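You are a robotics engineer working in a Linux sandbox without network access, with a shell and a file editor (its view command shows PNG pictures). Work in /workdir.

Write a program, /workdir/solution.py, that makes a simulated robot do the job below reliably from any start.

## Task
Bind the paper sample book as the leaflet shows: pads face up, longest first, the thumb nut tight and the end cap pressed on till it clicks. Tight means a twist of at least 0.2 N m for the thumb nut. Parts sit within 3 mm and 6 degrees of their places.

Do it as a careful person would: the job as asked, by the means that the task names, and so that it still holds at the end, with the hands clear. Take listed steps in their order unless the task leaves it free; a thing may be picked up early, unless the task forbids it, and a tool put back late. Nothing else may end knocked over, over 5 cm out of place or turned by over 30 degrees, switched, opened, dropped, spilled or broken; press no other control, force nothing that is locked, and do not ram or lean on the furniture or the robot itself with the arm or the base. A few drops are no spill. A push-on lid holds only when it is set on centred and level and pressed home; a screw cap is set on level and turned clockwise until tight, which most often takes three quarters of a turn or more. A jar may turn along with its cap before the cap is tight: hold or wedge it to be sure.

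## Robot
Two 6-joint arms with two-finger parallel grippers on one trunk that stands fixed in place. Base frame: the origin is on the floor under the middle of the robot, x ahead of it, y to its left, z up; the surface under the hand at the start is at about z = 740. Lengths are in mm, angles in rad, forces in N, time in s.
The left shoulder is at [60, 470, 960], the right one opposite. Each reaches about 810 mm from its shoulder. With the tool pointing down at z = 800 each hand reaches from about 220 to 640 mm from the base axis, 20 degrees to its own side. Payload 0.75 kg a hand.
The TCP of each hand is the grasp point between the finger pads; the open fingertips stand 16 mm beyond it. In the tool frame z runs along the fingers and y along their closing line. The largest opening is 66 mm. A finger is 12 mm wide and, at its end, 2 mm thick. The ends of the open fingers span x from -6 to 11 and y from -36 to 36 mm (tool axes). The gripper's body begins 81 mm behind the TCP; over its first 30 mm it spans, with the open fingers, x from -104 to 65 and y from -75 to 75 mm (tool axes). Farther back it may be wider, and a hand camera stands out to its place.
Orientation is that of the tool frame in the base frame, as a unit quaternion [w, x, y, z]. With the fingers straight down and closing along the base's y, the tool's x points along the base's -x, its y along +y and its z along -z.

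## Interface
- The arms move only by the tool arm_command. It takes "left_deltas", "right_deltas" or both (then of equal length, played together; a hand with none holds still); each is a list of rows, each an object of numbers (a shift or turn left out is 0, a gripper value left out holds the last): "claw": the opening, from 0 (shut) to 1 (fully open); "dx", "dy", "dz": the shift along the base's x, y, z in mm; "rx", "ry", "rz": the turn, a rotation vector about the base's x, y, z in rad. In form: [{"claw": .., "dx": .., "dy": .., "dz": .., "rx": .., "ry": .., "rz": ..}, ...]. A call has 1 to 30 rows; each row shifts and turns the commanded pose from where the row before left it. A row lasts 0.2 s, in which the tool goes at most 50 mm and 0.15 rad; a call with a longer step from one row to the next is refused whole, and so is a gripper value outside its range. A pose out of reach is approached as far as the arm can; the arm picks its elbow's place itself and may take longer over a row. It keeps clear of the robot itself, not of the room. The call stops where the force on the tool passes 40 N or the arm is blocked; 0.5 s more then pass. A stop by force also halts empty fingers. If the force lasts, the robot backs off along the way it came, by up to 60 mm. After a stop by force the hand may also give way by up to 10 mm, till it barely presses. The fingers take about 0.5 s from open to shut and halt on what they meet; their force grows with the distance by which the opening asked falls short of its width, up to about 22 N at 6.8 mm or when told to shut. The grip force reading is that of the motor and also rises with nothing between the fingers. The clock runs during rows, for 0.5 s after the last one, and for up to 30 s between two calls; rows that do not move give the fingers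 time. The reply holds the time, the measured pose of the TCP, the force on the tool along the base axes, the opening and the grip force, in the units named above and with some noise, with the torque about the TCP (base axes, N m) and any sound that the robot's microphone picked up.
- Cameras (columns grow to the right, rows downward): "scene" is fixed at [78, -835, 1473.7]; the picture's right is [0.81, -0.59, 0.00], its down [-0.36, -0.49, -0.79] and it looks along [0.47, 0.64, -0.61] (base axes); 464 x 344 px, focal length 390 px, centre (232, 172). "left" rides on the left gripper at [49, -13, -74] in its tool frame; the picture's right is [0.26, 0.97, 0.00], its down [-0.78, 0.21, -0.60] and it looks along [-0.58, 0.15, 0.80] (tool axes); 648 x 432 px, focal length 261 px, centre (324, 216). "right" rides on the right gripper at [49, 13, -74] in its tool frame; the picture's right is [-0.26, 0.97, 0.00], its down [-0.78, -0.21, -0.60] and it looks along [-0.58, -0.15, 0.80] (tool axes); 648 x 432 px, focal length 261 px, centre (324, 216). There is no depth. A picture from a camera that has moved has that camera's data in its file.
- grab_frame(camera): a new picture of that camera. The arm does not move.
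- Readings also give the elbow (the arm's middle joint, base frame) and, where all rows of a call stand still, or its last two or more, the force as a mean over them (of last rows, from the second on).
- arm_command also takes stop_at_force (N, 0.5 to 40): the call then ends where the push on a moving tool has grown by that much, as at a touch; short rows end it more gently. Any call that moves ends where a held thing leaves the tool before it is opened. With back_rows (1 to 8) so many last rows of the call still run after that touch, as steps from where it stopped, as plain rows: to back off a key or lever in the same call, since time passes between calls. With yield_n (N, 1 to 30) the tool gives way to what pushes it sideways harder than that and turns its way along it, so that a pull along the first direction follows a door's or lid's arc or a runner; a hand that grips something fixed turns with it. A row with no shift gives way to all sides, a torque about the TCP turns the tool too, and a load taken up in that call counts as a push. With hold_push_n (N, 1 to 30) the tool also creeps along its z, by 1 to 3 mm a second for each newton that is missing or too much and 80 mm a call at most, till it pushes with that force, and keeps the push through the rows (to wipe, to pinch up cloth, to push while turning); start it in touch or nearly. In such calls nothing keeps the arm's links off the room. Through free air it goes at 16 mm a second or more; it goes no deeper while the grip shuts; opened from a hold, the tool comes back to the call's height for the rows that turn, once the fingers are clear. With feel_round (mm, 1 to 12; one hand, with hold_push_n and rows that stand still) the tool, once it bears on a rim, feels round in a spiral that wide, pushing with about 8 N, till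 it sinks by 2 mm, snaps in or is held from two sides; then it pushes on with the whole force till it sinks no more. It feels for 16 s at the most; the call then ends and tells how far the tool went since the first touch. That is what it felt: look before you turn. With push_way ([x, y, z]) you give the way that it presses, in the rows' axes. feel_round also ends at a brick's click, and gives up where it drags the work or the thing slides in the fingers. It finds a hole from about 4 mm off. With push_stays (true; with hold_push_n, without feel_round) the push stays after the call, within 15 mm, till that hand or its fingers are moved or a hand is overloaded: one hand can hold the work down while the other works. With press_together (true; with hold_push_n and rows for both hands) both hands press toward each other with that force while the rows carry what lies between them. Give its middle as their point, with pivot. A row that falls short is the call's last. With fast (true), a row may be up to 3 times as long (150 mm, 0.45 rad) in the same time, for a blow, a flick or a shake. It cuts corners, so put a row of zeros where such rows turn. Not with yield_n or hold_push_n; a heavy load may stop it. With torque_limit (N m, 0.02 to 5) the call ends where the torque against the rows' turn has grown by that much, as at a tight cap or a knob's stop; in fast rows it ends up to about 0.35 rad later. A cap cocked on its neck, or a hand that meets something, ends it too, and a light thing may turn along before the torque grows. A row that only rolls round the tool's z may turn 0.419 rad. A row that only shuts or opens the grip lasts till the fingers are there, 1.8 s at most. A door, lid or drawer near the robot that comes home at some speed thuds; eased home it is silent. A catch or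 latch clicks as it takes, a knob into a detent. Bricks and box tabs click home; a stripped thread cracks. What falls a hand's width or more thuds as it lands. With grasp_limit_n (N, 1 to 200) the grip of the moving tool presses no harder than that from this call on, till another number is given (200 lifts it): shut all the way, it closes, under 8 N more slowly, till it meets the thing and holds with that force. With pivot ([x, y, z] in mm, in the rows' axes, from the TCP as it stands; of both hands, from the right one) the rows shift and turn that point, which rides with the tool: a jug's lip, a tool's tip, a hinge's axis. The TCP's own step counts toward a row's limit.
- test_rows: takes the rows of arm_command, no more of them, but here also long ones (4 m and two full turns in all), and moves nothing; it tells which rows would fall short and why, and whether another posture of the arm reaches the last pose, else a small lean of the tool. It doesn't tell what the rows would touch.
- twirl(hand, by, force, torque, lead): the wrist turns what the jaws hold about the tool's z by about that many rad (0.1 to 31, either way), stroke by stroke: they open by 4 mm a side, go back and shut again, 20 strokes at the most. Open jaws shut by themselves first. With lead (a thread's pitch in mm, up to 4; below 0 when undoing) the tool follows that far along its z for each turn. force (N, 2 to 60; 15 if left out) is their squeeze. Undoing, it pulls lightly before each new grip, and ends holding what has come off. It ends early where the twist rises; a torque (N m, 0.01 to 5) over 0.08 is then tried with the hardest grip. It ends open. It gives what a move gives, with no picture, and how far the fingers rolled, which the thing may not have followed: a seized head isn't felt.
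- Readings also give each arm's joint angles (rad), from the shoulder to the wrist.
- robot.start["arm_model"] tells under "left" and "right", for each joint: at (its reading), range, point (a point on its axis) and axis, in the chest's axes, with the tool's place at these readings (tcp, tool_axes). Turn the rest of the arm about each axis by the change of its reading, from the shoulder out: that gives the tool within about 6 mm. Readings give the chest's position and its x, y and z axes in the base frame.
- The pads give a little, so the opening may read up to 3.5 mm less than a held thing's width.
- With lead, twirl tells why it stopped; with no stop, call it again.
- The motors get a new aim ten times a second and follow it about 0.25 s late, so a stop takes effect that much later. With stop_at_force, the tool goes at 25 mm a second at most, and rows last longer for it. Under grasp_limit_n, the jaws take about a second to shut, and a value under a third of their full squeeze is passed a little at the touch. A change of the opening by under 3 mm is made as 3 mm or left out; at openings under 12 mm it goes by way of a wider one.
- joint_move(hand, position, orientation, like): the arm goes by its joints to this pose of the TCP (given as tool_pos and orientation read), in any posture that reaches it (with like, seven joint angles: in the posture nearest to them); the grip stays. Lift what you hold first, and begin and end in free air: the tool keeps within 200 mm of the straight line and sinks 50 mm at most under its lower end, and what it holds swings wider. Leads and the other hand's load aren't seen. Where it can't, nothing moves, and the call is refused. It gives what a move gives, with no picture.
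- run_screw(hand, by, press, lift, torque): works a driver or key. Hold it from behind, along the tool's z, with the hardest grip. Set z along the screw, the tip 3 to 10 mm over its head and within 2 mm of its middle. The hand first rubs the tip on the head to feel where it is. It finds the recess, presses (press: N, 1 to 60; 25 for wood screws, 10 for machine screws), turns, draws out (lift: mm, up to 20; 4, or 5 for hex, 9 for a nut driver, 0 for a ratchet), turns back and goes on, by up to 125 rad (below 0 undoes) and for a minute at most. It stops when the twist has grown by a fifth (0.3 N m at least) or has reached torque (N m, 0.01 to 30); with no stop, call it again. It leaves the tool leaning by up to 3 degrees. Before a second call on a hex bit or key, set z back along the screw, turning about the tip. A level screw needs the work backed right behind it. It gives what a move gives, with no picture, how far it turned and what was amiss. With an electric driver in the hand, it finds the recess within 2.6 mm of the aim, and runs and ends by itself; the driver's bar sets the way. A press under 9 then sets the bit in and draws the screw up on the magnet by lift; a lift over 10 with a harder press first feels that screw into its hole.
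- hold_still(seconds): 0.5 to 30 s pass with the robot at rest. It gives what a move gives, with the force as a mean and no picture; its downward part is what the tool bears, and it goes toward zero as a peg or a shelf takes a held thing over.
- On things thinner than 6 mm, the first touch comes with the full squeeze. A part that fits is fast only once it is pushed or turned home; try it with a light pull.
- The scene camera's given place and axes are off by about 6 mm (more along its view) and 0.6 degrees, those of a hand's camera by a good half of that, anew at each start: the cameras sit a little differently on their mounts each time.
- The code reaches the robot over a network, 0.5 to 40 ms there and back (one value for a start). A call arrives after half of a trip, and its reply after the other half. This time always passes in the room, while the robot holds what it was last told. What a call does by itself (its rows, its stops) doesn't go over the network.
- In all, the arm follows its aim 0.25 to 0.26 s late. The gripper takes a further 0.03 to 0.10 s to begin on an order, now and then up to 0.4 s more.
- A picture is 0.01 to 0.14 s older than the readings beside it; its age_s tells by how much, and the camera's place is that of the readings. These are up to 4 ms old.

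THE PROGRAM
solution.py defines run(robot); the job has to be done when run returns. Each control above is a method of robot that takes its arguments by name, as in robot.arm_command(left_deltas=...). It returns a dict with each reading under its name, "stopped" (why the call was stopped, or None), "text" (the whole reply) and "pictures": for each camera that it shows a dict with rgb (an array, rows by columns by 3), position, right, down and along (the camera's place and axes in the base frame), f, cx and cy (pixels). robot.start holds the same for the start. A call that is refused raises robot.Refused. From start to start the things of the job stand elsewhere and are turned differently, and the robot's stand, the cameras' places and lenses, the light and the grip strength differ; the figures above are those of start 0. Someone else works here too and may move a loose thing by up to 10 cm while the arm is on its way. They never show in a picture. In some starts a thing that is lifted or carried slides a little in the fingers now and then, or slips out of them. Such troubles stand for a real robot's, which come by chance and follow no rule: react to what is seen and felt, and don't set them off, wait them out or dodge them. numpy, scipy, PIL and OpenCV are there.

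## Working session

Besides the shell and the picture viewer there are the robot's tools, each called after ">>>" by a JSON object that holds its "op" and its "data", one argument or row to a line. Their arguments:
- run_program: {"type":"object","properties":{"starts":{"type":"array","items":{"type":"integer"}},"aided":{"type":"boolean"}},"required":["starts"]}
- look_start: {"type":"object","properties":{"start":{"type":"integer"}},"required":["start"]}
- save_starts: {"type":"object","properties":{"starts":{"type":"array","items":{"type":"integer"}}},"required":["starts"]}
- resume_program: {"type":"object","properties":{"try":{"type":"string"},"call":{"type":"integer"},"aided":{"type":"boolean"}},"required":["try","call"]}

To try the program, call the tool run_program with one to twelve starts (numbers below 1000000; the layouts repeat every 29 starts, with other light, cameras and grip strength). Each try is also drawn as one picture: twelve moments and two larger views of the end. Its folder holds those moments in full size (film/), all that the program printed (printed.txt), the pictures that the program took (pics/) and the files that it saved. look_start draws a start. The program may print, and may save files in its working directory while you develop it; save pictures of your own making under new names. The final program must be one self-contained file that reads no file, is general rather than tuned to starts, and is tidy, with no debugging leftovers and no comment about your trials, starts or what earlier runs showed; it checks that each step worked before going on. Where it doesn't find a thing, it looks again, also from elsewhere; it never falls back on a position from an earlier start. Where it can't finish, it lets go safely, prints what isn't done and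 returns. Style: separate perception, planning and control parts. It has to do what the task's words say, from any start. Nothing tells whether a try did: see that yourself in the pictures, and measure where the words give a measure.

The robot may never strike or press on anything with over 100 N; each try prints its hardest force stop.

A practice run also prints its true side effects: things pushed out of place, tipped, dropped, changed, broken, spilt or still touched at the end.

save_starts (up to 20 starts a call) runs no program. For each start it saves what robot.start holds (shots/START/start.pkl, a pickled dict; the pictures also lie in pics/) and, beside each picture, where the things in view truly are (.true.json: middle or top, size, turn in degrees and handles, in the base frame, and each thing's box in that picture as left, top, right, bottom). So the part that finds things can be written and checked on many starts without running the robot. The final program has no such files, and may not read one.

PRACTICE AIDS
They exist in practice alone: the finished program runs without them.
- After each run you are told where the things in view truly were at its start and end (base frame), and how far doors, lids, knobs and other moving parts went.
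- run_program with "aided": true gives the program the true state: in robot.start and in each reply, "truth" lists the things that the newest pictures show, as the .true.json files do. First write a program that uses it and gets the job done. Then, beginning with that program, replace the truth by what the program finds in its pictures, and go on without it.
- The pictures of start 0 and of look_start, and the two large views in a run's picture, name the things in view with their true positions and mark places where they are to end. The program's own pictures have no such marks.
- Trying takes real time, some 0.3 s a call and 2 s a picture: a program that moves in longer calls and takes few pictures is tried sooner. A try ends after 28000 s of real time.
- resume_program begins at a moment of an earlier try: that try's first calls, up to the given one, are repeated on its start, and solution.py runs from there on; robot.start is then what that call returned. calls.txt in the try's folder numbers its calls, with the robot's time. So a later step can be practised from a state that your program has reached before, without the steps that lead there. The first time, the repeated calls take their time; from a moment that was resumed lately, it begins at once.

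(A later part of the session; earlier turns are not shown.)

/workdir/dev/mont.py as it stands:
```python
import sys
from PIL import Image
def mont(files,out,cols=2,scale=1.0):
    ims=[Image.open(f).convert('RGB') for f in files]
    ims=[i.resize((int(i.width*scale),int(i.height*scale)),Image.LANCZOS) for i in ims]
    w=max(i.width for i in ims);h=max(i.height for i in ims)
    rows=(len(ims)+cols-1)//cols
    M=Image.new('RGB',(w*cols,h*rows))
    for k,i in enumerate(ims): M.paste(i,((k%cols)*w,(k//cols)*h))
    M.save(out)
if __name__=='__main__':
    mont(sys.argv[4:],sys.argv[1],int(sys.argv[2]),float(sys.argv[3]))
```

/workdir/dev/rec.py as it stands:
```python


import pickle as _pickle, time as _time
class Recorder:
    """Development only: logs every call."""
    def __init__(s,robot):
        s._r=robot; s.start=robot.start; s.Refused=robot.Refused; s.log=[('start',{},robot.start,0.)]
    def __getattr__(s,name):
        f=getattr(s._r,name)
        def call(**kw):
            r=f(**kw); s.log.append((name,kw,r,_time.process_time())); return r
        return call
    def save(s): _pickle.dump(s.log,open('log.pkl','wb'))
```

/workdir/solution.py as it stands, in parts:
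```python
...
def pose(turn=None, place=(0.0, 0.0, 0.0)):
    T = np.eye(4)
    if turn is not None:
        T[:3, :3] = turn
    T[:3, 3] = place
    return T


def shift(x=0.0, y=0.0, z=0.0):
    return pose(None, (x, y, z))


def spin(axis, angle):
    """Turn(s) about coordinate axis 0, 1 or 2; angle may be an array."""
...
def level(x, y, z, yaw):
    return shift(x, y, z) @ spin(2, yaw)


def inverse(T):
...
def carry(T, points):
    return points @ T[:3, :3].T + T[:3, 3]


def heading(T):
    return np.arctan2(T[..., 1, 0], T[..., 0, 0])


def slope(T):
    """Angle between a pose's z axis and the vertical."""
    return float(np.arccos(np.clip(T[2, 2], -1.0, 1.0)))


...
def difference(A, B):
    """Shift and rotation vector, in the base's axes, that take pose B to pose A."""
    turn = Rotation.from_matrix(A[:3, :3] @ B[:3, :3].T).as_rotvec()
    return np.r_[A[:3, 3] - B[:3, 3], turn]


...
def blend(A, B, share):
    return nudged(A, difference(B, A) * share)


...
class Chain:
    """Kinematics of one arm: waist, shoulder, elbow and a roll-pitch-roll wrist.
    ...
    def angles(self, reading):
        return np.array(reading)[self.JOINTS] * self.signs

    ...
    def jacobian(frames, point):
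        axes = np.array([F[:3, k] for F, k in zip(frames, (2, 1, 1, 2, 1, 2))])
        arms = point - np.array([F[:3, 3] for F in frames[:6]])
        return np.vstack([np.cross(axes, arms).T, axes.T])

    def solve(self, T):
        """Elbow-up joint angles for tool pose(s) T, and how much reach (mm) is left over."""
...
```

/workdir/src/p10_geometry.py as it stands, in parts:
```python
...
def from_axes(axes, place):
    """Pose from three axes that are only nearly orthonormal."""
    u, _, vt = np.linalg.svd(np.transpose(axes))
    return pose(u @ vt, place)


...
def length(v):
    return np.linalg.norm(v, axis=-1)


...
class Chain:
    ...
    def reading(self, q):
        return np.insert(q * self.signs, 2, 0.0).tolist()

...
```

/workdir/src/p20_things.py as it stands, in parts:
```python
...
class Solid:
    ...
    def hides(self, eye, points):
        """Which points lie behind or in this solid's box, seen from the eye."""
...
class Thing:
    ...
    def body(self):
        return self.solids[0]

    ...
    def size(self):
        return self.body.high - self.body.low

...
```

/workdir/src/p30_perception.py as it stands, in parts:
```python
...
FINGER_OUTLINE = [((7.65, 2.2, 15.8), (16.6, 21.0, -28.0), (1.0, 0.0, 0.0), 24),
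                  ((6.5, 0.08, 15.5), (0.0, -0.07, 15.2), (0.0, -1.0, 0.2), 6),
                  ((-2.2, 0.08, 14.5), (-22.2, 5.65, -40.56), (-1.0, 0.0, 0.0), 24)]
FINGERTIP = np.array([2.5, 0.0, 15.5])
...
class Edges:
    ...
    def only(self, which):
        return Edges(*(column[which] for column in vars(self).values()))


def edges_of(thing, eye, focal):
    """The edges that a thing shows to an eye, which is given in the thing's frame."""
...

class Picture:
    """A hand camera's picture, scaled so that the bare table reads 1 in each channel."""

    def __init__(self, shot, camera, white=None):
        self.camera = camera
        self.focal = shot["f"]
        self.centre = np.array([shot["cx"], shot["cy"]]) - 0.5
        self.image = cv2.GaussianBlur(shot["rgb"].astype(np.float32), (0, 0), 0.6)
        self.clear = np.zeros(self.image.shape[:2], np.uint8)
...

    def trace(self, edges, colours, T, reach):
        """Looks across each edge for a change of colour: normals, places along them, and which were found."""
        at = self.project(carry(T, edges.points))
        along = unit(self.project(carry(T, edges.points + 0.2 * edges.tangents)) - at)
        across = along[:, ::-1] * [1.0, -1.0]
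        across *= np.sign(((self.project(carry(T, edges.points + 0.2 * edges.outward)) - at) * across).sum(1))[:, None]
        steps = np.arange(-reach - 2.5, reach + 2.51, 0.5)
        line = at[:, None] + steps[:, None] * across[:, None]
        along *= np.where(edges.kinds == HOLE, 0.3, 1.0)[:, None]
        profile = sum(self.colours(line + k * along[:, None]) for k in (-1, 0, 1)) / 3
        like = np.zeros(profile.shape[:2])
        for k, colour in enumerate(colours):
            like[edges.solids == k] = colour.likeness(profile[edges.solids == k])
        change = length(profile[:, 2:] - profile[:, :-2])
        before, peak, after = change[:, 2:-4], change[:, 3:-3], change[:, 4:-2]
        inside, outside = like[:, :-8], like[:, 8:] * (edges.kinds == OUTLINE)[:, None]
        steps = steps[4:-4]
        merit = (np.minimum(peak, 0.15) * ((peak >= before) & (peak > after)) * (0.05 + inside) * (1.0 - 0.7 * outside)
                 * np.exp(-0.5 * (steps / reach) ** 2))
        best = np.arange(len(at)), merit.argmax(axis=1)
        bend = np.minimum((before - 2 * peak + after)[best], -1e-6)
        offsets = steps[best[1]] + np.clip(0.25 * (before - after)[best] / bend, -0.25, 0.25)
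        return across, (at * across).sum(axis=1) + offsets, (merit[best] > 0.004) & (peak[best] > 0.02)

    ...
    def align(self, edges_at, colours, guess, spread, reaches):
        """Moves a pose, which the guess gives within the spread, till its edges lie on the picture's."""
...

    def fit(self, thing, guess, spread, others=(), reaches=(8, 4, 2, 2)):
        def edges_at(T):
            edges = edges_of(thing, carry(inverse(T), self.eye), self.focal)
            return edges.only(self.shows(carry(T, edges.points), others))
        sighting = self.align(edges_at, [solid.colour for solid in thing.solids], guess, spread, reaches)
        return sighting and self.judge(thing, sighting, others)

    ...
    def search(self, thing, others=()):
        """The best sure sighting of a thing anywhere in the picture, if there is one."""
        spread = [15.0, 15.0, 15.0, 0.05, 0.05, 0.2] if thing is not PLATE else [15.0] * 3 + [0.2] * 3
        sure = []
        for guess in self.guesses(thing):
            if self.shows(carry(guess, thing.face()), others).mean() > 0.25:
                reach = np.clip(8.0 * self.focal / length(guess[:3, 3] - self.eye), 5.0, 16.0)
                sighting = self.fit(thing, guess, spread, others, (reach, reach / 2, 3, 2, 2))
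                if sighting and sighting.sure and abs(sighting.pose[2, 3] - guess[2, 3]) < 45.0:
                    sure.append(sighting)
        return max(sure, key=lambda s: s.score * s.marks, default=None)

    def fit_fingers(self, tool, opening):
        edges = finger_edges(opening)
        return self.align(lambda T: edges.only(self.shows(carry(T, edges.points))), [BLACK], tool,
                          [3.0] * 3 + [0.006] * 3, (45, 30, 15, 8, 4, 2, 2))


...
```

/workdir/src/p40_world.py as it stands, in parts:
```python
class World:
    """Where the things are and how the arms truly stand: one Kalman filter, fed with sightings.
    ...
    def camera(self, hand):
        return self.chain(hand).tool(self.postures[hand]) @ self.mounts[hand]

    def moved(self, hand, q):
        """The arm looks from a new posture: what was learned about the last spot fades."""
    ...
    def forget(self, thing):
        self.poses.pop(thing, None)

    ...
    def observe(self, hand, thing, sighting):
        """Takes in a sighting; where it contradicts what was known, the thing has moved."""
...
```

```bash
cd /workdir && python3 - <<'E'
p='src/p30_perception.py';s=open(p).read()
a=s.index('class Picture:');b=s.index('    def trace(')
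s=s[:a]+'''class View:
    """What a hand camera at a given pose can see."""

    def __init__(self, shot, camera):
        self.camera = camera
        self.focal = shot["f"]
        self.centre = np.array([shot["cx"], shot["cy"]]) - 0.5
        self.clear = np.zeros(shot["rgb"].shape[:2], np.uint8)
        self.clear[4:-4, 4:-4] = 1

    @property
    def eye(self):
        return self.camera[:3, 3]

    def project(self, points):
        seen = carry(inverse(self.camera), points)
        return self.focal * seen[..., :2] / np.maximum(seen[..., 2:], 1.0) + self.centre

    def cast(self, pixels, z):
        """Where the pixels' rays meet the level z."""
        rays = np.c_[(pixels - self.centre) / self.focal, np.ones(len(pixels))] @ self.camera[:3, :3].T
        return self.eye + rays * ((z - self.eye[2]) / np.minimum(rays[:, 2:], -0.02))

    def mask_fingers(self, tool, opening):
        (tip, top, _, _), _, (corner, bottom, _, _) = FINGER_OUTLINE
        outline = np.array([np.add(top, 0.55 * np.subtract(top, tip)), tip, corner, bottom]) + [0.0, opening / 2, 0.0]
        hidden = np.zeros_like(self.clear)
        for mirror in (1.0, -1.0):
            pixels = self.project(carry(tool, outline * [1.0, mirror, 1.0]))
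            beyond = [pixels[-1] + [0, 500], pixels[0] + [0, 900]]
            cv2.fillPoly(hidden, [np.vstack([pixels, beyond]).round().astype(np.int32)], 1)
        self.clear &= 1 - cv2.dilate(hidden, np.ones((7, 7), np.uint8))

    def shows(self, points, others=()):
        """Which points are in the picture and not behind the fingers or other (thing, pose) pairs."""
        pixels = np.clip(self.project(points).round(), 0, np.array(self.clear.shape[::-1]) - 1).astype(int)
        shown = self.clear[pixels[:, 1], pixels[:, 0]] > 0
        for thing, T in others:
            own = inverse(T)
            for solid in thing.solids:
                shown &= ~solid.hides(carry(own, self.eye), carry(own, points))
        return shown

    def edges(self, thing, T, others=()):
        edges = edges_of(thing, carry(inverse(T), self.eye), self.focal)
        return edges.only(self.shows(carry(T, edges.points), others))


class Picture(View):
    """A hand camera's picture, scaled so that the bare table reads 1 in each channel."""

    def __init__(self, shot, camera, white=None):
        super().__init__(shot, camera)
        self.image = cv2.GaussianBlur(shot["rgb"].astype(np.float32), (0, 0), 0.6)
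        self.white = self.table_colour() if white is None else white
        self.image /= self.white

    def table_colour(self):
        pixels = np.argwhere(self.clear[::4, ::4])[:, ::-1] * 4
        spots = self.cast(pixels, TABLE)[:, :2]
        pixels = pixels[((spots > WORK_AREA[0] + 50) & (spots < WORK_AREA[1] - 130)).all(axis=1)]
        colours = self.image[pixels[:, 1], pixels[:, 0]]
        light = colours.mean(axis=1)
        return np.median(colours[light > 0.7 * np.percentile(light, 90)], axis=0)

    def colours(self, pixels):
        grid = pixels.reshape(len(pixels), -1, 2).astype(np.float32)
        found = cv2.remap(self.image, grid, None, cv2.INTER_LINEAR, borderMode=cv2.BORDER_REPLICATE)
        return found.reshape(pixels.shape[:-1] + (3,))

'''+s[b:]
s=s.replace('''        def edges_at(T):
            edges = edges_of(thing, carry(inverse(T), self.eye), self.focal)
            return edges.only(self.shows(carry(T, edges.points), others))
        sighting = self.align(edges_at, [solid.colour for solid in thing.solids], guess, spread, reaches)
''','''        colours = [solid.colour for solid in thing.solids]
        sighting = self.align(lambda T: self.edges(thing, T, others), colours, guess, spread, reaches)
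''')
s=s.replace('''    def fit(self, thing, guess, spread, others=(), reaches=(8, 4, 2, 2)):
''','''    def fit(self, thing, guess, spread, others=()):
        """Fits a thing near a guess of its pose."""
        slack = 1.5 * max(spread[:3]) + 0.4 * max(spread[3:]) * thing.size[0] * (not thing.body.round)
        reach = np.clip(slack * self.focal / length(guess[:3, 3] - self.eye), 3.0, 18.0)
        reaches = [r for r in (reach, reach / 2, reach / 4) if r >= 3.0] + [2.0, 2.0]
''')
s=s.replace('''                reach = np.clip(8.0 * self.focal / length(guess[:3, 3] - self.eye), 5.0, 16.0)
                sighting = self.fit(thing, guess, spread, others, (reach, reach / 2, 3, 2, 2))
''','''                sighting = self.fit(thing, guess, spread, others)
''')
s=s.replace("spread = [15.0, 15.0, 15.0, 0.05, 0.05, 0.2] if thing is not PLATE else [15.0] * 3 + [0.2] * 3","spread = [5.0, 5.0, 8.0] + [0.2 if thing is PLATE else 0.05] * 2 + [0.08]")
open(p,'w').write(s)
E
cat > src/p45_eyes.py <<'E'


class Eyes:
    """Takes pictures and keeps the world up to date: loose things, held parts and bound ones."""

    def __init__(self, robot, world, arms):
        self.robot, self.world, self.arms = robot, world, arms
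        self.bound = {}  # part: its pose on the stand
        self.shots, self.whites, self.read_mounts = {}, {}, {}
        for hand, arm in arms.items():
            shot = self.shots[hand] = robot.start["pictures"][hand]
            self.read_mounts[hand] = world.mounts[hand] = inverse(arm.nominal.tool(arm.q)) @ self.read_camera(shot)

    @staticmethod
    def read_camera(shot):
        return from_axes([shot["right"], shot["down"], shot["along"]], shot["position"])

    def places(self, without=None):
        """All known (thing, pose) pairs."""
        poses = dict(self.world.poses)
        if STAND in poses:
            poses.update({part: poses[STAND] @ T for part, T in self.bound.items()})
        poses.update({arm.held: arm.tool() @ arm.grip for arm in self.arms.values() if arm.held})
        return [(thing, T) for thing, T in poses.items() if thing is not without]

    def view(self, arm, tool, opening):
        view = View(self.shots[arm.hand], tool @ self.world.mounts[arm.hand])
        view.mask_fingers(tool, opening)
        return view

    def picture(self, arm):
        hand = arm.hand
        shot = self.robot.grab_frame(camera=hand)["pictures"][hand]
        arm.q = arm.angles_at(self.read_camera(shot) @ inverse(self.read_mounts[hand]), arm.q, 0.01)
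        self.world.moved(hand, arm.q)
        picture = Picture(shot, self.world.camera(hand), self.whites.get(hand))
        if hand not in self.whites:
            fingers = picture.fit_fingers(arm.tool(), arm.opening)
            self.world.mounts[hand] = inverse(fingers.pose) @ picture.camera
            self.whites[hand] = picture.white
            picture.camera = self.world.camera(hand)
        picture.mask_fingers(arm.tool(), arm.opening)
        return picture

    def locate(self, arm, picture, thing):
        """Looks for a loose thing, first where it was and then in the whole picture."""
        world, others, sighting = self.world, self.places(thing), None
        if thing in world.poses:
            spread = world.spread(arm.hand, thing) + np.array([1.5] * 3 + [0.01] * 3)
            sighting = picture.fit(thing, world.poses[thing], np.minimum(spread, [12.0] * 3 + [0.15] * 3), others)
        if not (sighting and sighting.sure):
            sighting = picture.search(thing, others) or sighting
        if not (sighting and sighting.fair):
            return False
        world.observe(arm.hand, thing, sighting)
        picture.camera = world.camera(arm.hand)
        return True

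    def measure_grip(self, arm, picture):
        """Finds how the held part sits in the fingers."""
        tool = arm.tool()
        sighting = picture.fit(arm.held, tool @ arm.grip, [2.5] * 3 + [0.06] * 3, self.places(arm.held))
        if not (sighting and sighting.fair):
            return False
        arm.grip = inverse(tool) @ sighting.pose
        return True
E
cat > src/p60_control.py <<'E'


# =============================================================================
# Control: one soft arm, moved to true poses with its joints' friction made up for.
# =============================================================================

FULL_OPENING = 66.0
ROW_TIME = 0.2


class Arm:
    def __init__(self, robot, hand, world):
        self.robot, self.hand, self.world = robot, hand, world
        self.nominal = world.nominal[hand]
        self.held, self.grip = None, None  # the part in the fingers and its pose in the tool frame
        # Per joint: how far the command lies beyond the joint at rest, and the half width of its friction band.
        self.lag = np.array([[0.0, 2.5], [-16.0, 17.0], [-4.0, 5.0], [0.0, 3.5], [-2.0, 4.5], [0.0, 3.5]]) * 1e-3
        self.lag_doubt = np.array([np.diag(d) ** 2 for d in ([2, 1], [6, 4], [4, 2], [3, 1.5], [3, 1.5], [3, 1.5])]) * 1e-6
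        self.read(robot.start)
        self.command = self.nominal.tool(self.q)

    def read(self, reply):
        w, x, y, z = reply[self.hand + "_orientation"]
        read = pose(Rotation.from_quat([x, y, z, w]).as_matrix(), reply[self.hand + "_tool_pos"])
        self.q = self.angles_at(read, self.nominal.angles(reply[self.hand + "_joint angles"]), 0.0006)
        self.opening = reply[self.hand + "_grip_width"]
        self.reply = reply

    def angles_at(self, read, q, doubt):
        """Joint angles that best agree with both a read tool pose and rougher angles."""
        weights = np.repeat([1 / 0.15, 1 / 0.0007], 3)
        A = np.vstack([self.nominal.jacobian(q) * weights[:, None], np.eye(6) / doubt])
        b = np.r_[difference(read, self.nominal.tool(q)) * weights, np.zeros(6)]
        return q + np.linalg.lstsq(A, b, rcond=None)[0]

    @property
    def chain(self):
        return self.world.chain(self.hand)

    def tool(self):
        return self.chain.tool(self.q)

    def aim(self, q, way):
        return q + self.lag[:, 0] + way * self.lag[:, 1]

    def learn(self, before, aim, way):
        """Updates the friction model from where a free move has ended."""
        far = np.abs(self.q - before)[:5].sum()
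        for j, doubt in enumerate(self.lag_doubt):
            doubt += np.diag([0.0004 + 0.008 * far, 0.0001 + 0.003 * far * (j in (1, 2))]) ** 2
            if way[j] * (self.q[j] - before[j]) > 0.001:
                h = np.array([1.0, way[j]])
                gain = doubt @ h / (h @ doubt @ h + 0.0012 ** 2)
                self.lag[j] += gain * (aim[j] - self.q[j] - h @ self.lag[j])
                doubt -= np.outer(gain, h @ doubt)
        self.lag[:, 1] = np.maximum(self.lag[:, 1], 0.001)

    def swing(self, q):
        """Goes by the joints to a posture; this also sets the commanded pose anew."""
        way = np.where(np.abs(q - self.q) > 0.02, np.sign(q - self.q), 0.0)
        aim = np.clip(self.aim(q, way), *self.nominal.limits.T)
        command = self.nominal.tool(aim)
        x, y, z, w = Rotation.from_matrix(command[:3, :3]).as_quat().tolist()
        self.read(self.robot.joint_move(hand=self.hand, position=command[:3, 3].tolist(), orientation=[w, x, y, z],
                                        like=self.nominal.reading(aim)))
        self.command = command
        self.lag_doubt += np.diag([0.003, 0.001]) ** 2

    def move(self, goal, speed=80.0, free=True, **options):
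        """Moves the tool along a straight line; free tells that it should touch nothing."""
        chain, start, before = self.chain, self.tool(), self.q
        gap = difference(goal, start)
        count = int(max(length(gap[:3]), 200.0 * length(gap[3:])) / (speed * ROW_TIME)) + 1
        path = [before] + [chain.solve(blend(start, goal, (k + 1) / count))[0] for k in range(count)]
        ways = np.where(np.abs(np.diff(path, axis=0)) > 1e-4, np.sign(np.diff(path, axis=0)), 0.0)
        aims = [self.aim(before, 0.8 * ways[0])] + [self.aim(q, way) for q, way in zip(path[1:], ways)]
        rows = []
        for aim in aims:
            command = self.nominal.tool(aim)
            step = difference(command, self.command)
            parts = int(max(length(step[:3]) / 49.0, length(step[3:]) / 0.148)) + 1
            rows += [dict(zip(("dx", "dy", "dz", "rx", "ry", "rz"), (step / parts).tolist()))] * parts
            self.command = command
        if self.send(rows + [{"dz": 0.0}], **options) and free:
            self.learn(before, aims[-1], ways[-1])
        return difference(self.tool(), goal)

    def send(self, rows, **options):
        """Plays rows; tells whether all of them ran."""
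        for first in range(0, len(rows), 30):
            self.read(self.robot.arm_command(**{self.hand + "_deltas": rows[first:first + 30]}, **options))
            if self.reply["stopped"]:
                self.command = self.nominal.tool(self.q)
                return False
        return True

    def set_opening(self, opening):
        self.send([{"claw": float(np.clip(opening / FULL_OPENING, 0.0, 1.0))}])
E
cat > dev/e6.py <<'E'
def run(robot):
    R=Recorder(robot)
    try: work(R)
    finally: R.save()
def grasp_pose(part,x,lean,depth=1.0):
    return shift(x,0,depth)@spin(1,lean)@pose(np.diag([-1.,1,-1]))@shift(*-FINGERTIP)
def work(R):
    np.set_printoptions(precision=2,suppress=True,linewidth=170)
    world=World({h:Chain(R.start['arm_model'][h],R.start['chest position']) for h in('left','right')})
    arms={h:Arm(R,h,world) for h in('left','right')};eyes=Eyes(R,world,arms)
    D=pose(np.diag([-1.,1,-1]));a=arms['right']
    arms['left'].swing(arms['left'].chain.solve(shift(280,520,980)@D)[0])
    def go(T): a.swing(a.chain.solve(T)[0])
    for T in (level(380,-200,980,0)@spin(1,.15)@D,level(450,-420,950,0)@spin(1,.15)@D,level(420,-200,930,.8)@spin(1,.15)@D):
        go(T);p=eyes.picture(a);print([t.name for t in THINGS if eyes.locate(a,p,t)])
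    print(world.errors['right'][:6]*1000)
    z=0
    for part,gx,lean in((SLABS[2],14,.2),(SLABS[5],2,.2),(SLABS[7],14,0.),(PLATE,14,.2)):
        G=grasp_pose(part,gx,lean)
        if part is PLATE and abs(a.chain.solve(world.poses[part]@G)[0][5])>2: world.poses[part]=world.poses[part]@shift(28)@spin(2,np.pi)
        go(shift(z=150)@world.poses[part]@G);go(shift(z=50)@world.poses[part]@G)
        p=eyes.picture(a);print(part.name,eyes.locate(a,p,part),world.poses[part][:3,3],slope(world.poses[part]))
        T=world.poses[part]@G
        print(' hover',a.move(shift(z=10)@T),'down',a.move(T,30))
        a.set_opening(0);a.held=part;a.grip=inverse(a.tool())@world.poses[part];world.forget(part);g0=a.grip
        print(' width',a.opening);a.move(shift(z=30)@a.tool())
        p=eyes.picture(a);print(' grip',eyes.measure_grip(a,p),difference(inverse(g0)@a.grip,np.eye(4))*[1,1,1,57,57,57])
        go(shift(z=120)@a.tool())
        at=lambda h,s=0:world.poses[STAND]@shift(s,0,h)@inverse(a.grip)
        go(at(TALL_POST+25,45));p=eyes.picture(a);g0=a.grip
        print(' aim',eyes.locate(a,p,STAND),eyes.measure_grip(a,p),world.poses[STAND][:3,3],difference(inverse(g0)@a.grip,np.eye(4))*[1,1,1,57,57,57])
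        def rel(): return difference(inverse(world.poses[STAND])@a.tool()@a.grip,np.eye(4))*[1,1,1,57,57,57]
        for h,sp,free in((TALL_POST+12,80,1),(TALL_POST+6,30,1),(TALL_POST+3,30,1),(TALL_POST-5,20,0),(SHORT_POST+3,40,0),(SHORT_POST-5,20,0),(z+8,50,0)):
            a.move(at(h),sp,free);print('  ',h,rel(),a.reply['stopped'],a.reply['right_force'])
            if h in(TALL_POST+3,TALL_POST-5,SHORT_POST-5,z+8):
                p=eyes.picture(a);g0=a.grip;ok=eyes.measure_grip(a,p);print('     ',ok,difference(inverse(g0)@a.grip,np.eye(4))*[1,1,1,57,57,57])
            if rel()[2]>h+4: print('blocked');break
        else: a.move(at(z+2),20,0);print('   end',rel(),a.reply['stopped'])
        a.set_opening(66);a.held=None;eyes.bound[part]=shift(z=z);z+=part.size[2]
        a.move(shift(z=125-z)@a.tool());p=eyes.picture(a);print(' after',eyes.locate(a,p,STAND),world.poses[STAND][:3,3],heading(world.poses[STAND]),a.reply['time_s'])
        go(shift(z=50)@a.tool())
E
cat src/p*.py dev/rec.py dev/e6.py > solution.py; cd dev; OMP_NUM_THREADS=1 python3 t3.py | grep -v '^miss'
```

```text
FALSE 8 right orange pad 80 0.04 [1.   0.83 0.49] [ 662.8  -338.42  749.55]
FALSE 20 left red pad 77 0.01 [1.   0.72 1.  ] [698.5  355.11 753.49]
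stand Counter({'T': 31}) [0.82 0.92 0.5  0.71]
white pad Counter({'T': 40, 'm': 1}) [0.7  0.86 0.71 1.  ]
pink pad Counter({'T': 27, 'm': 2}) [0.72 0.78 0.5  0.81]
yellow pad Counter({'T': 37}) [0.87 0.97 1.   1.  ]
blue pad Counter({'T': 27, 'm': 3}) [0.71 0.83 0.58 1.  ]
green pad Counter({'T': 46}) [0.88 0.94 1.   1.  ]
orange pad Counter({'T': 29, 'F': 1}) [0.82 0.95 0.78 1.  ]
purple pad Counter({'T': 15}) [0.86 0.93 0.85 1.  ]
cream pad Counter({'T': 15}) [0.79 0.87 0.8  1.  ]
red pad Counter({'T': 19, 'F': 1}) [0.75 0.84 0.68 1.  ]
cover board Counter({'m': 6, 'T': 5}) [0.75 0.78 0.72 0.84]
clamp plate Counter({'T': 14, 'm': 5}) [0.65 0.75 0.79 0.98]
thumb nut Counter({'T': 22, 'm': 7}) [0.56 0.64 1.   1.  ]
end cap Counter({'T': 23, 'm': 5}) [0.91 0.99 0.74 0.97]
0.7020021512590605
```

>>> {"op": "run_program", "data": {
  "starts": [0],
  "aided": true
}}

```text
start 0: the program crashed; ended at 93 s after 85 calls; force stops 0; side effects: none; picture: runs/010_start0/film.png
truly, at the start (base frame, mm): sample book stand middle [445.0, -105.0, 797.0], turned 80.0 degrees; white sample pad middle [470.0, 132.0, 755.0], turned -74.0 degrees; pink sample pad middle [675.0, -292.0, 755.0], turned -92.0 degrees; yellow sample pad middle [506.0, -299.0, 755.0], turned -86.0 degrees; blue sample pad middle [553.0, 151.0, 755.0], turned -79.0 degrees; green sample pad middle [387.0, 113.0, 755.0], turned -74.0 degrees; orange sample pad middle [590.0, -295.0, 755.0], turned -92.0 degrees; purple sample pad middle [582.0, 341.0, 755.0], turned -96.0 degrees; cream sample pad middle [457.0, -491.0, 755.0], turned -93.0 degrees; red sample pad middle [751.0, 317.0, 755.0], turned -95.0 degrees; cover board middle [666.0, 329.0, 754.0], turned -95.0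 degrees; clamp plate middle [548.0, -567.0, 743.0], turned -32.0 degrees; thumb nut middle [603.0, -182.0, 747.0], turned 75.0 degrees; end cap middle [425.0, -283.0, 748.0], turned -155.0 degrees; slat rest middle [470.0, 132.0, 746.0], turned -77.0 degrees
truly, at the end (base frame, mm): sample book stand middle [445.0, -105.0, 797.0], turned 80.0 degrees; white sample pad middle [470.0, 132.0, 755.0], turned -74.0 degrees; pink sample pad middle [675.0, -292.0, 755.0], turned -92.0 degrees; yellow sample pad middle [444.0, -116.0, 757.0], turned 79.0 degrees; blue sample pad middle [553.0, 151.0, 755.0], turned -79.0 degrees; green sample pad middle [387.0, 113.0, 755.0], turned -74.0 degrees; orange sample pad middle [440.0, -133.0, 764.0], turned 80.0 degrees; purple sample pad middle [582.0, 341.0, 755.0], turned -96.0 degrees; cream sample pad middle [439.0, -143.0, 771.0], turned 79.0 degrees; red sample pad middle [751.0, 317.0, 755.0], turned -95.0 degrees; cover board middle [666.0, 329.0, 754.0], turned -95.0 degrees; clamp plate middle [548.0, -567.0, 743.0], turned -32.0 degrees; thumb nut middle [603.0, -182.0, 747.0], turned 75.0 degrees; end cap middle [425.0, -283.0, 748.0], turned -155.0 degrees; slat rest middle [590.0, -295.0, 746.0], turned -88.0 degrees; slat rest middle [470.0, 132.0, 746.0], turned -77.0 degrees
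8 -157.86  752.03] [-0.28 -0.03 -0.2  -0.16  3.72 -0.17]
   114.0 [  0.96   0.21 115.71  -0.    -0.12  -0.19] None [16.1, 13.6, -1.6]
   108.0 [ -0.44  -0.81 106.8   -0.29   0.     0.12] None [0.8, 1.3, 4.2]
   105.0 [ -1.06  -0.36 105.65   0.02   0.37  -0.13] None [-11.4, -10.1, 0.3]
      True [-0.02  0.01 -0.02  0.36  0.    0.03]
   97.0 [-0.4  -0.21 97.13  0.08  0.06 -0.15] None [3.7, 2.0, 5.0]
      True [-0.01  0.02  0.07  0.08  0.03 -0.02]
   78.0 [ 0.65 -0.29 78.47  0.21 -0.02 -0.07] None [3.0, 1.2, 5.5]
   70.0 [ 0.1  -0.42 69.77 -0.12 -0.04  0.12] None [2.6, 2.7, 4.4]
      True [ 0.01 -0.01 -0.12 -0.36 -0.05 -0.01]
   15.0 [-0.25 -0.6  15.77 -0.09 -0.27 -0.07] None [1.7, 4.9, 4.9]
      True [-0.09  0.03  0.64 -0.23  0.26  0.08]
   end [ 0.01 -0.9   9.3  -0.23 -0.14  0.32] None
 after True [ 439.61 -157.88  752.02] 1.4012102345558375 66.6
cream pad True [ 470.16 -447.1   752.07] 0.0003001849703715229
 hover [ 1.64  0.83  0.52  0.    0.   -0.  ] down [ 0.01 -1.39  0.2  -0.    0.    0.  ]
 width 46.9
 grip True [ 0.29 -0.54 -1.52 -0.33  0.09 -0.09]
 aim False True [ 437.62 -157.9   752.02] [-0.25 -0.05  0.16 -0.13  1.95  0.18]
   114.0 [ -2.21   1.52 109.94   0.07   0.61  -0.12] None [13.7, 13.5, -1.6]
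   108.0 [ -0.12  -1.35 108.65  -0.03  -0.05  -0.26] None [-12.5, -9.5, 0.3]
   105.0 [  0.58  -1.72 106.52  -0.26  -0.32   0.36] None [0.5, 0.4, 4.8]
      True [-0.07 -0.    0.08  0.24  0.11 -0.04]
   97.0 [ 0.63 -0.55 98.62  0.02 -0.39 -0.16] None [2.9, 3.8, 5.6]
      True [-0.33 -0.05  2.15  0.    6.22  0.15]
   78.0 [-0.24 -0.97 77.16  0.08  0.19  0.05] None [13.6, 11.7, -4.0]
   70.0 [ 0.79 -1.16 73.84 -0.11 -0.2  -0.15] None [2.6, 1.2, 10.4]
      True [-0.05  0.06  0.16  0.49  0.14 -0.04]
blocked
 after True [ 437.61 -158.08  752.02] 1.4055581287743366 92.3
Traceback (most recent call last):
  File "solution.py", line 880, in run
    try: work(R)
         ~~~~^^^
  File "solution.py", line 897, in work
    if part is PLATE and abs(a.chain.solve(world.poses[part]@G)[0][5])>2: world.poses[part]=world.poses[part]@shift(28)@spin(2,np.pi)
                                           ~~~~~~~~~~~^^^^^^
KeyError: Thing(name='clamp plate', solids=[<<run_path>.Solid object at 0x7fdcf77da8b0>], holes=(0.0, 28.0), bore=3.45, labelled=False)
```

```bash
cd /workdir && cat runs/010_start0/printed.txt | head -70; ls runs/010_start0/pics | tr '\n' ' '
```

```text
['stand', 'pink pad', 'yellow pad', 'orange pad', 'thumb nut', 'end cap']
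['pink pad', 'yellow pad', 'cream pad', 'end cap']
['stand', 'yellow pad', 'cream pad', 'thumb nut', 'end cap']
[ -9.76  63.62 -53.67  70.07  26.53  -8.57]
yellow pad True [ 513.43 -223.2   749.41] 0.00024102884072109843
 hover [-0.71 -0.5  -3.81 -0.    0.   -0.  ] down [ 0.24 -0.35  0.21 -0.    0.   -0.  ]
 width 46.9
 grip True [ 0.86  0.99 -1.24 -0.01 -0.13 -0.88]
 aim True True [ 441.71 -157.97  751.97] [-0.11 -0.01  0.    0.28  0.01 -0.02]
   114.0 [  0.66  -1.02 114.24   0.22   0.    -0.09] None [16.2, 17.2, -2.1]
   108.0 [ -0.52   0.55 108.26  -0.12   0.12  -0.15] None [15.6, 14.9, -1.9]
   105.0 [ -0.94   0.93 104.28   0.06   0.09   0.2 ] None [-3.5, -3.1, 3.7]
      True [ 0.01 -0.    0.04 -0.04  0.03  0.02]
   97.0 [ 0.49  0.97 95.94  0.13 -0.13  0.25] None [2.1, 2.7, 5.0]
      True [-0.02  0.03 -0.    0.06 -0.02 -0.03]
   78.0 [ 1.28  0.48 77.02  0.14 -0.22 -0.07] None [3.2, 2.0, 5.0]
   70.0 [ 0.82  0.55 69.61  0.13 -0.17  0.05] None [2.1, 3.5, 4.3]
      True [-0.04  0.01  0.01  0.3  -0.    0.01]
   8 [ 0.81  0.61  7.52  0.06 -0.01 -0.22] None [4.3, 2.4, 4.6]
      True [-0.03  0.01  0.5  -0.7   0.09  0.02]
   end [ 1.48  0.97  3.23 -0.28 -0.3  -0.29] None
 after True [ 441.16 -158.14  751.99] 1.3972378464351718 36.6
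orange pad True [ 601.6  -237.05  751.95] 0.0002945771080869053
 hover [-0.59 -1.25 -2.88 -0.    0.01 -0.  ] down [-0.5  -0.1  -0.54 -0.   -0.    0.  ]
 width 47.5
 grip True [-0.06 -0.88 -1.4  -0.04  0.06  0.44]
 aim True True [ 439.58 -157.86  752.03] [-0.28 -0.03 -0.2  -0.16  3.72 -0.17]
   114.0 [  0.96   0.21 115.71  -0.    -0.12  -0.19] None [16.1, 13.6, -1.6]
   108.0 [ -0.44  -0.81 106.8   -0.29   0.     0.12] None [0.8, 1.3, 4.2]
   105.0 [ -1.06  -0.36 105.65   0.02   0.37  -0.13] None [-11.4, -10.1, 0.3]
      True [-0.02  0.01 -0.02  0.36  0.    0.03]
   97.0 [-0.4  -0.21 97.13  0.08  0.06 -0.15] None [3.7, 2.0, 5.0]
      True [-0.01  0.02  0.07  0.08  0.03 -0.02]
   78.0 [ 0.65 -0.29 78.47  0.21 -0.02 -0.07] None [3.0, 1.2, 5.5]
   70.0 [ 0.1  -0.42 69.77 -0.12 -0.04  0.12] None [2.6, 2.7, 4.4]
      True [ 0.01 -0.01 -0.12 -0.36 -0.05 -0.01]
   15.0 [-0.25 -0.6  15.77 -0.09 -0.27 -0.07] None [1.7, 4.9, 4.9]
      True [-0.09  0.03  0.64 -0.23  0.26  0.08]
   end [ 0.01 -0.9   9.3  -0.23 -0.14  0.32] None
 after True [ 439.61 -157.88  752.02] 1.4012102345558375 66.6
cream pad True [ 470.16 -447.1   752.07] 0.0003001849703715229
 hover [ 1.64  0.83  0.52  0.    0.   -0.  ] down [ 0.01 -1.39  0.2  -0.    0.    0.  ]
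 width 46.9
 grip True [ 0.29 -0.54 -1.52 -0.33  0.09 -0.09]
 aim False True [ 437.62 -157.9   752.02] [-0.25 -0.05  0.16 -0.13  1.95  0.18]
   114.0 [ -2.21   1.52 109.94   0.07   0.61  -0.12] None [13.7, 13.5, -1.6]
   108.0 [ -0.12  -1.35 108.65  -0.03  -0.05  -0.26] None [-12.5, -9.5, 0.3]
   105.0 [  0.58  -1.72 106.52  -0.26  -0.32   0.36] None [0.5, 0.4, 4.8]
      True [-0.07 -0.    0.08  0.24  0.11 -0.04]
   97.0 [ 0.63 -0.55 98.62  0.02 -0.39 -0.16] None [2.9, 3.8, 5.6]
      True [-0.33 -0.05  2.15  0.    6.22  0.15]
   78.0 [-0.24 -0.97 77.16  0.08  0.19  0.05] None [13.6, 11.7, -4.0]
   70.0 [ 0.79 -1.16 73.84 -0.11 -0.2  -0.15] None [2.6, 1.2, 10.4]
      True [-0.05  0.06  0.16  0.49  0.14 -0.04]
blocked
 after True [ 437.61 -158.08  752.02] 1.4055581287743366 92.3
Traceback (most recent call last):
  File "solution.py", line 880, in run
    try: work(R)
         ~~~~^^^
  File "solution.py", line 897, in work
    if part is PLATE and abs(a.chain.solve(world.poses[part]@G)[0][5])>2: world.poses[part]=world.poses[part]@shift(28)@spin(2,np.pi)
                                           ~~~~~~~~~~~^^^^^^
KeyError: Thing(name='clamp plate', solids=[<<run_path>.Solid object at 0x7fdcf77da8b0>], holes=(0.0, 28.0), bore=3.45, labelled=False)
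000_left.json 000_left.png 000_right.json 000_right.png 000_scene.json 000_scene.png 003_right.json 003_right.png 006_right.json 006_right.png 008_right.json 008_right.png 012_right.json 012_right.png 018_right.json 018_right.png 021_right.json 021_right.png 026_right.json 026_right.png 028_right.json 028_right.png 032_right.json 032_right.png 034_right.json 034_right.png 039_right.json 039_right.png 044_right.json 044_right.png 050_right.json 050_right.png 054_right.json 054_right.png 058_right.json 058_right.png 061_right.json 061_right.png 064_right.json 064_right.png 067_right.json 067_right.png 071_right.json 071_right.png 076_right.json 076_right.png 082_right.json 082_right.png 086_right.json 086_right.png 091_right.json 091_right.png 093_right.json 093_right.png 097_right.json 097_right.png 100_right.json 100_right.png 
```

View /workdir/runs/010_start0/film.png

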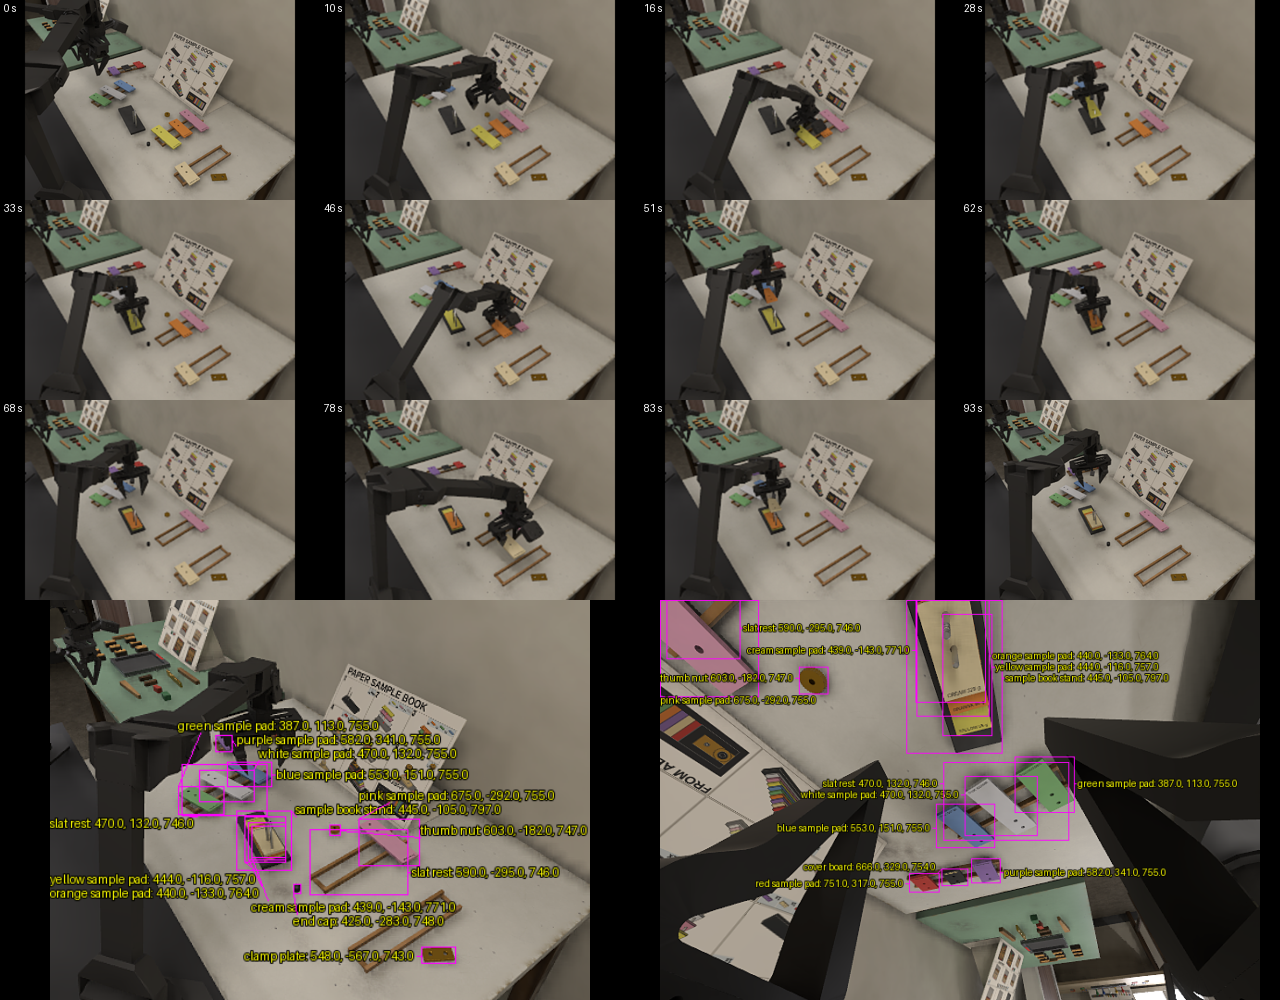

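```bash
cd /workdir && P=runs/010_start0/pics; python3 dev/mont.py v/m.png 3 1 $P/012_right.png $P/018_right.png $P/021_right.png $P/026_right.png $P/032_right.png $P/034_right.png $P/086_right.png $P/093_right.png $P/097_right.png
```

```text
(no output)
```

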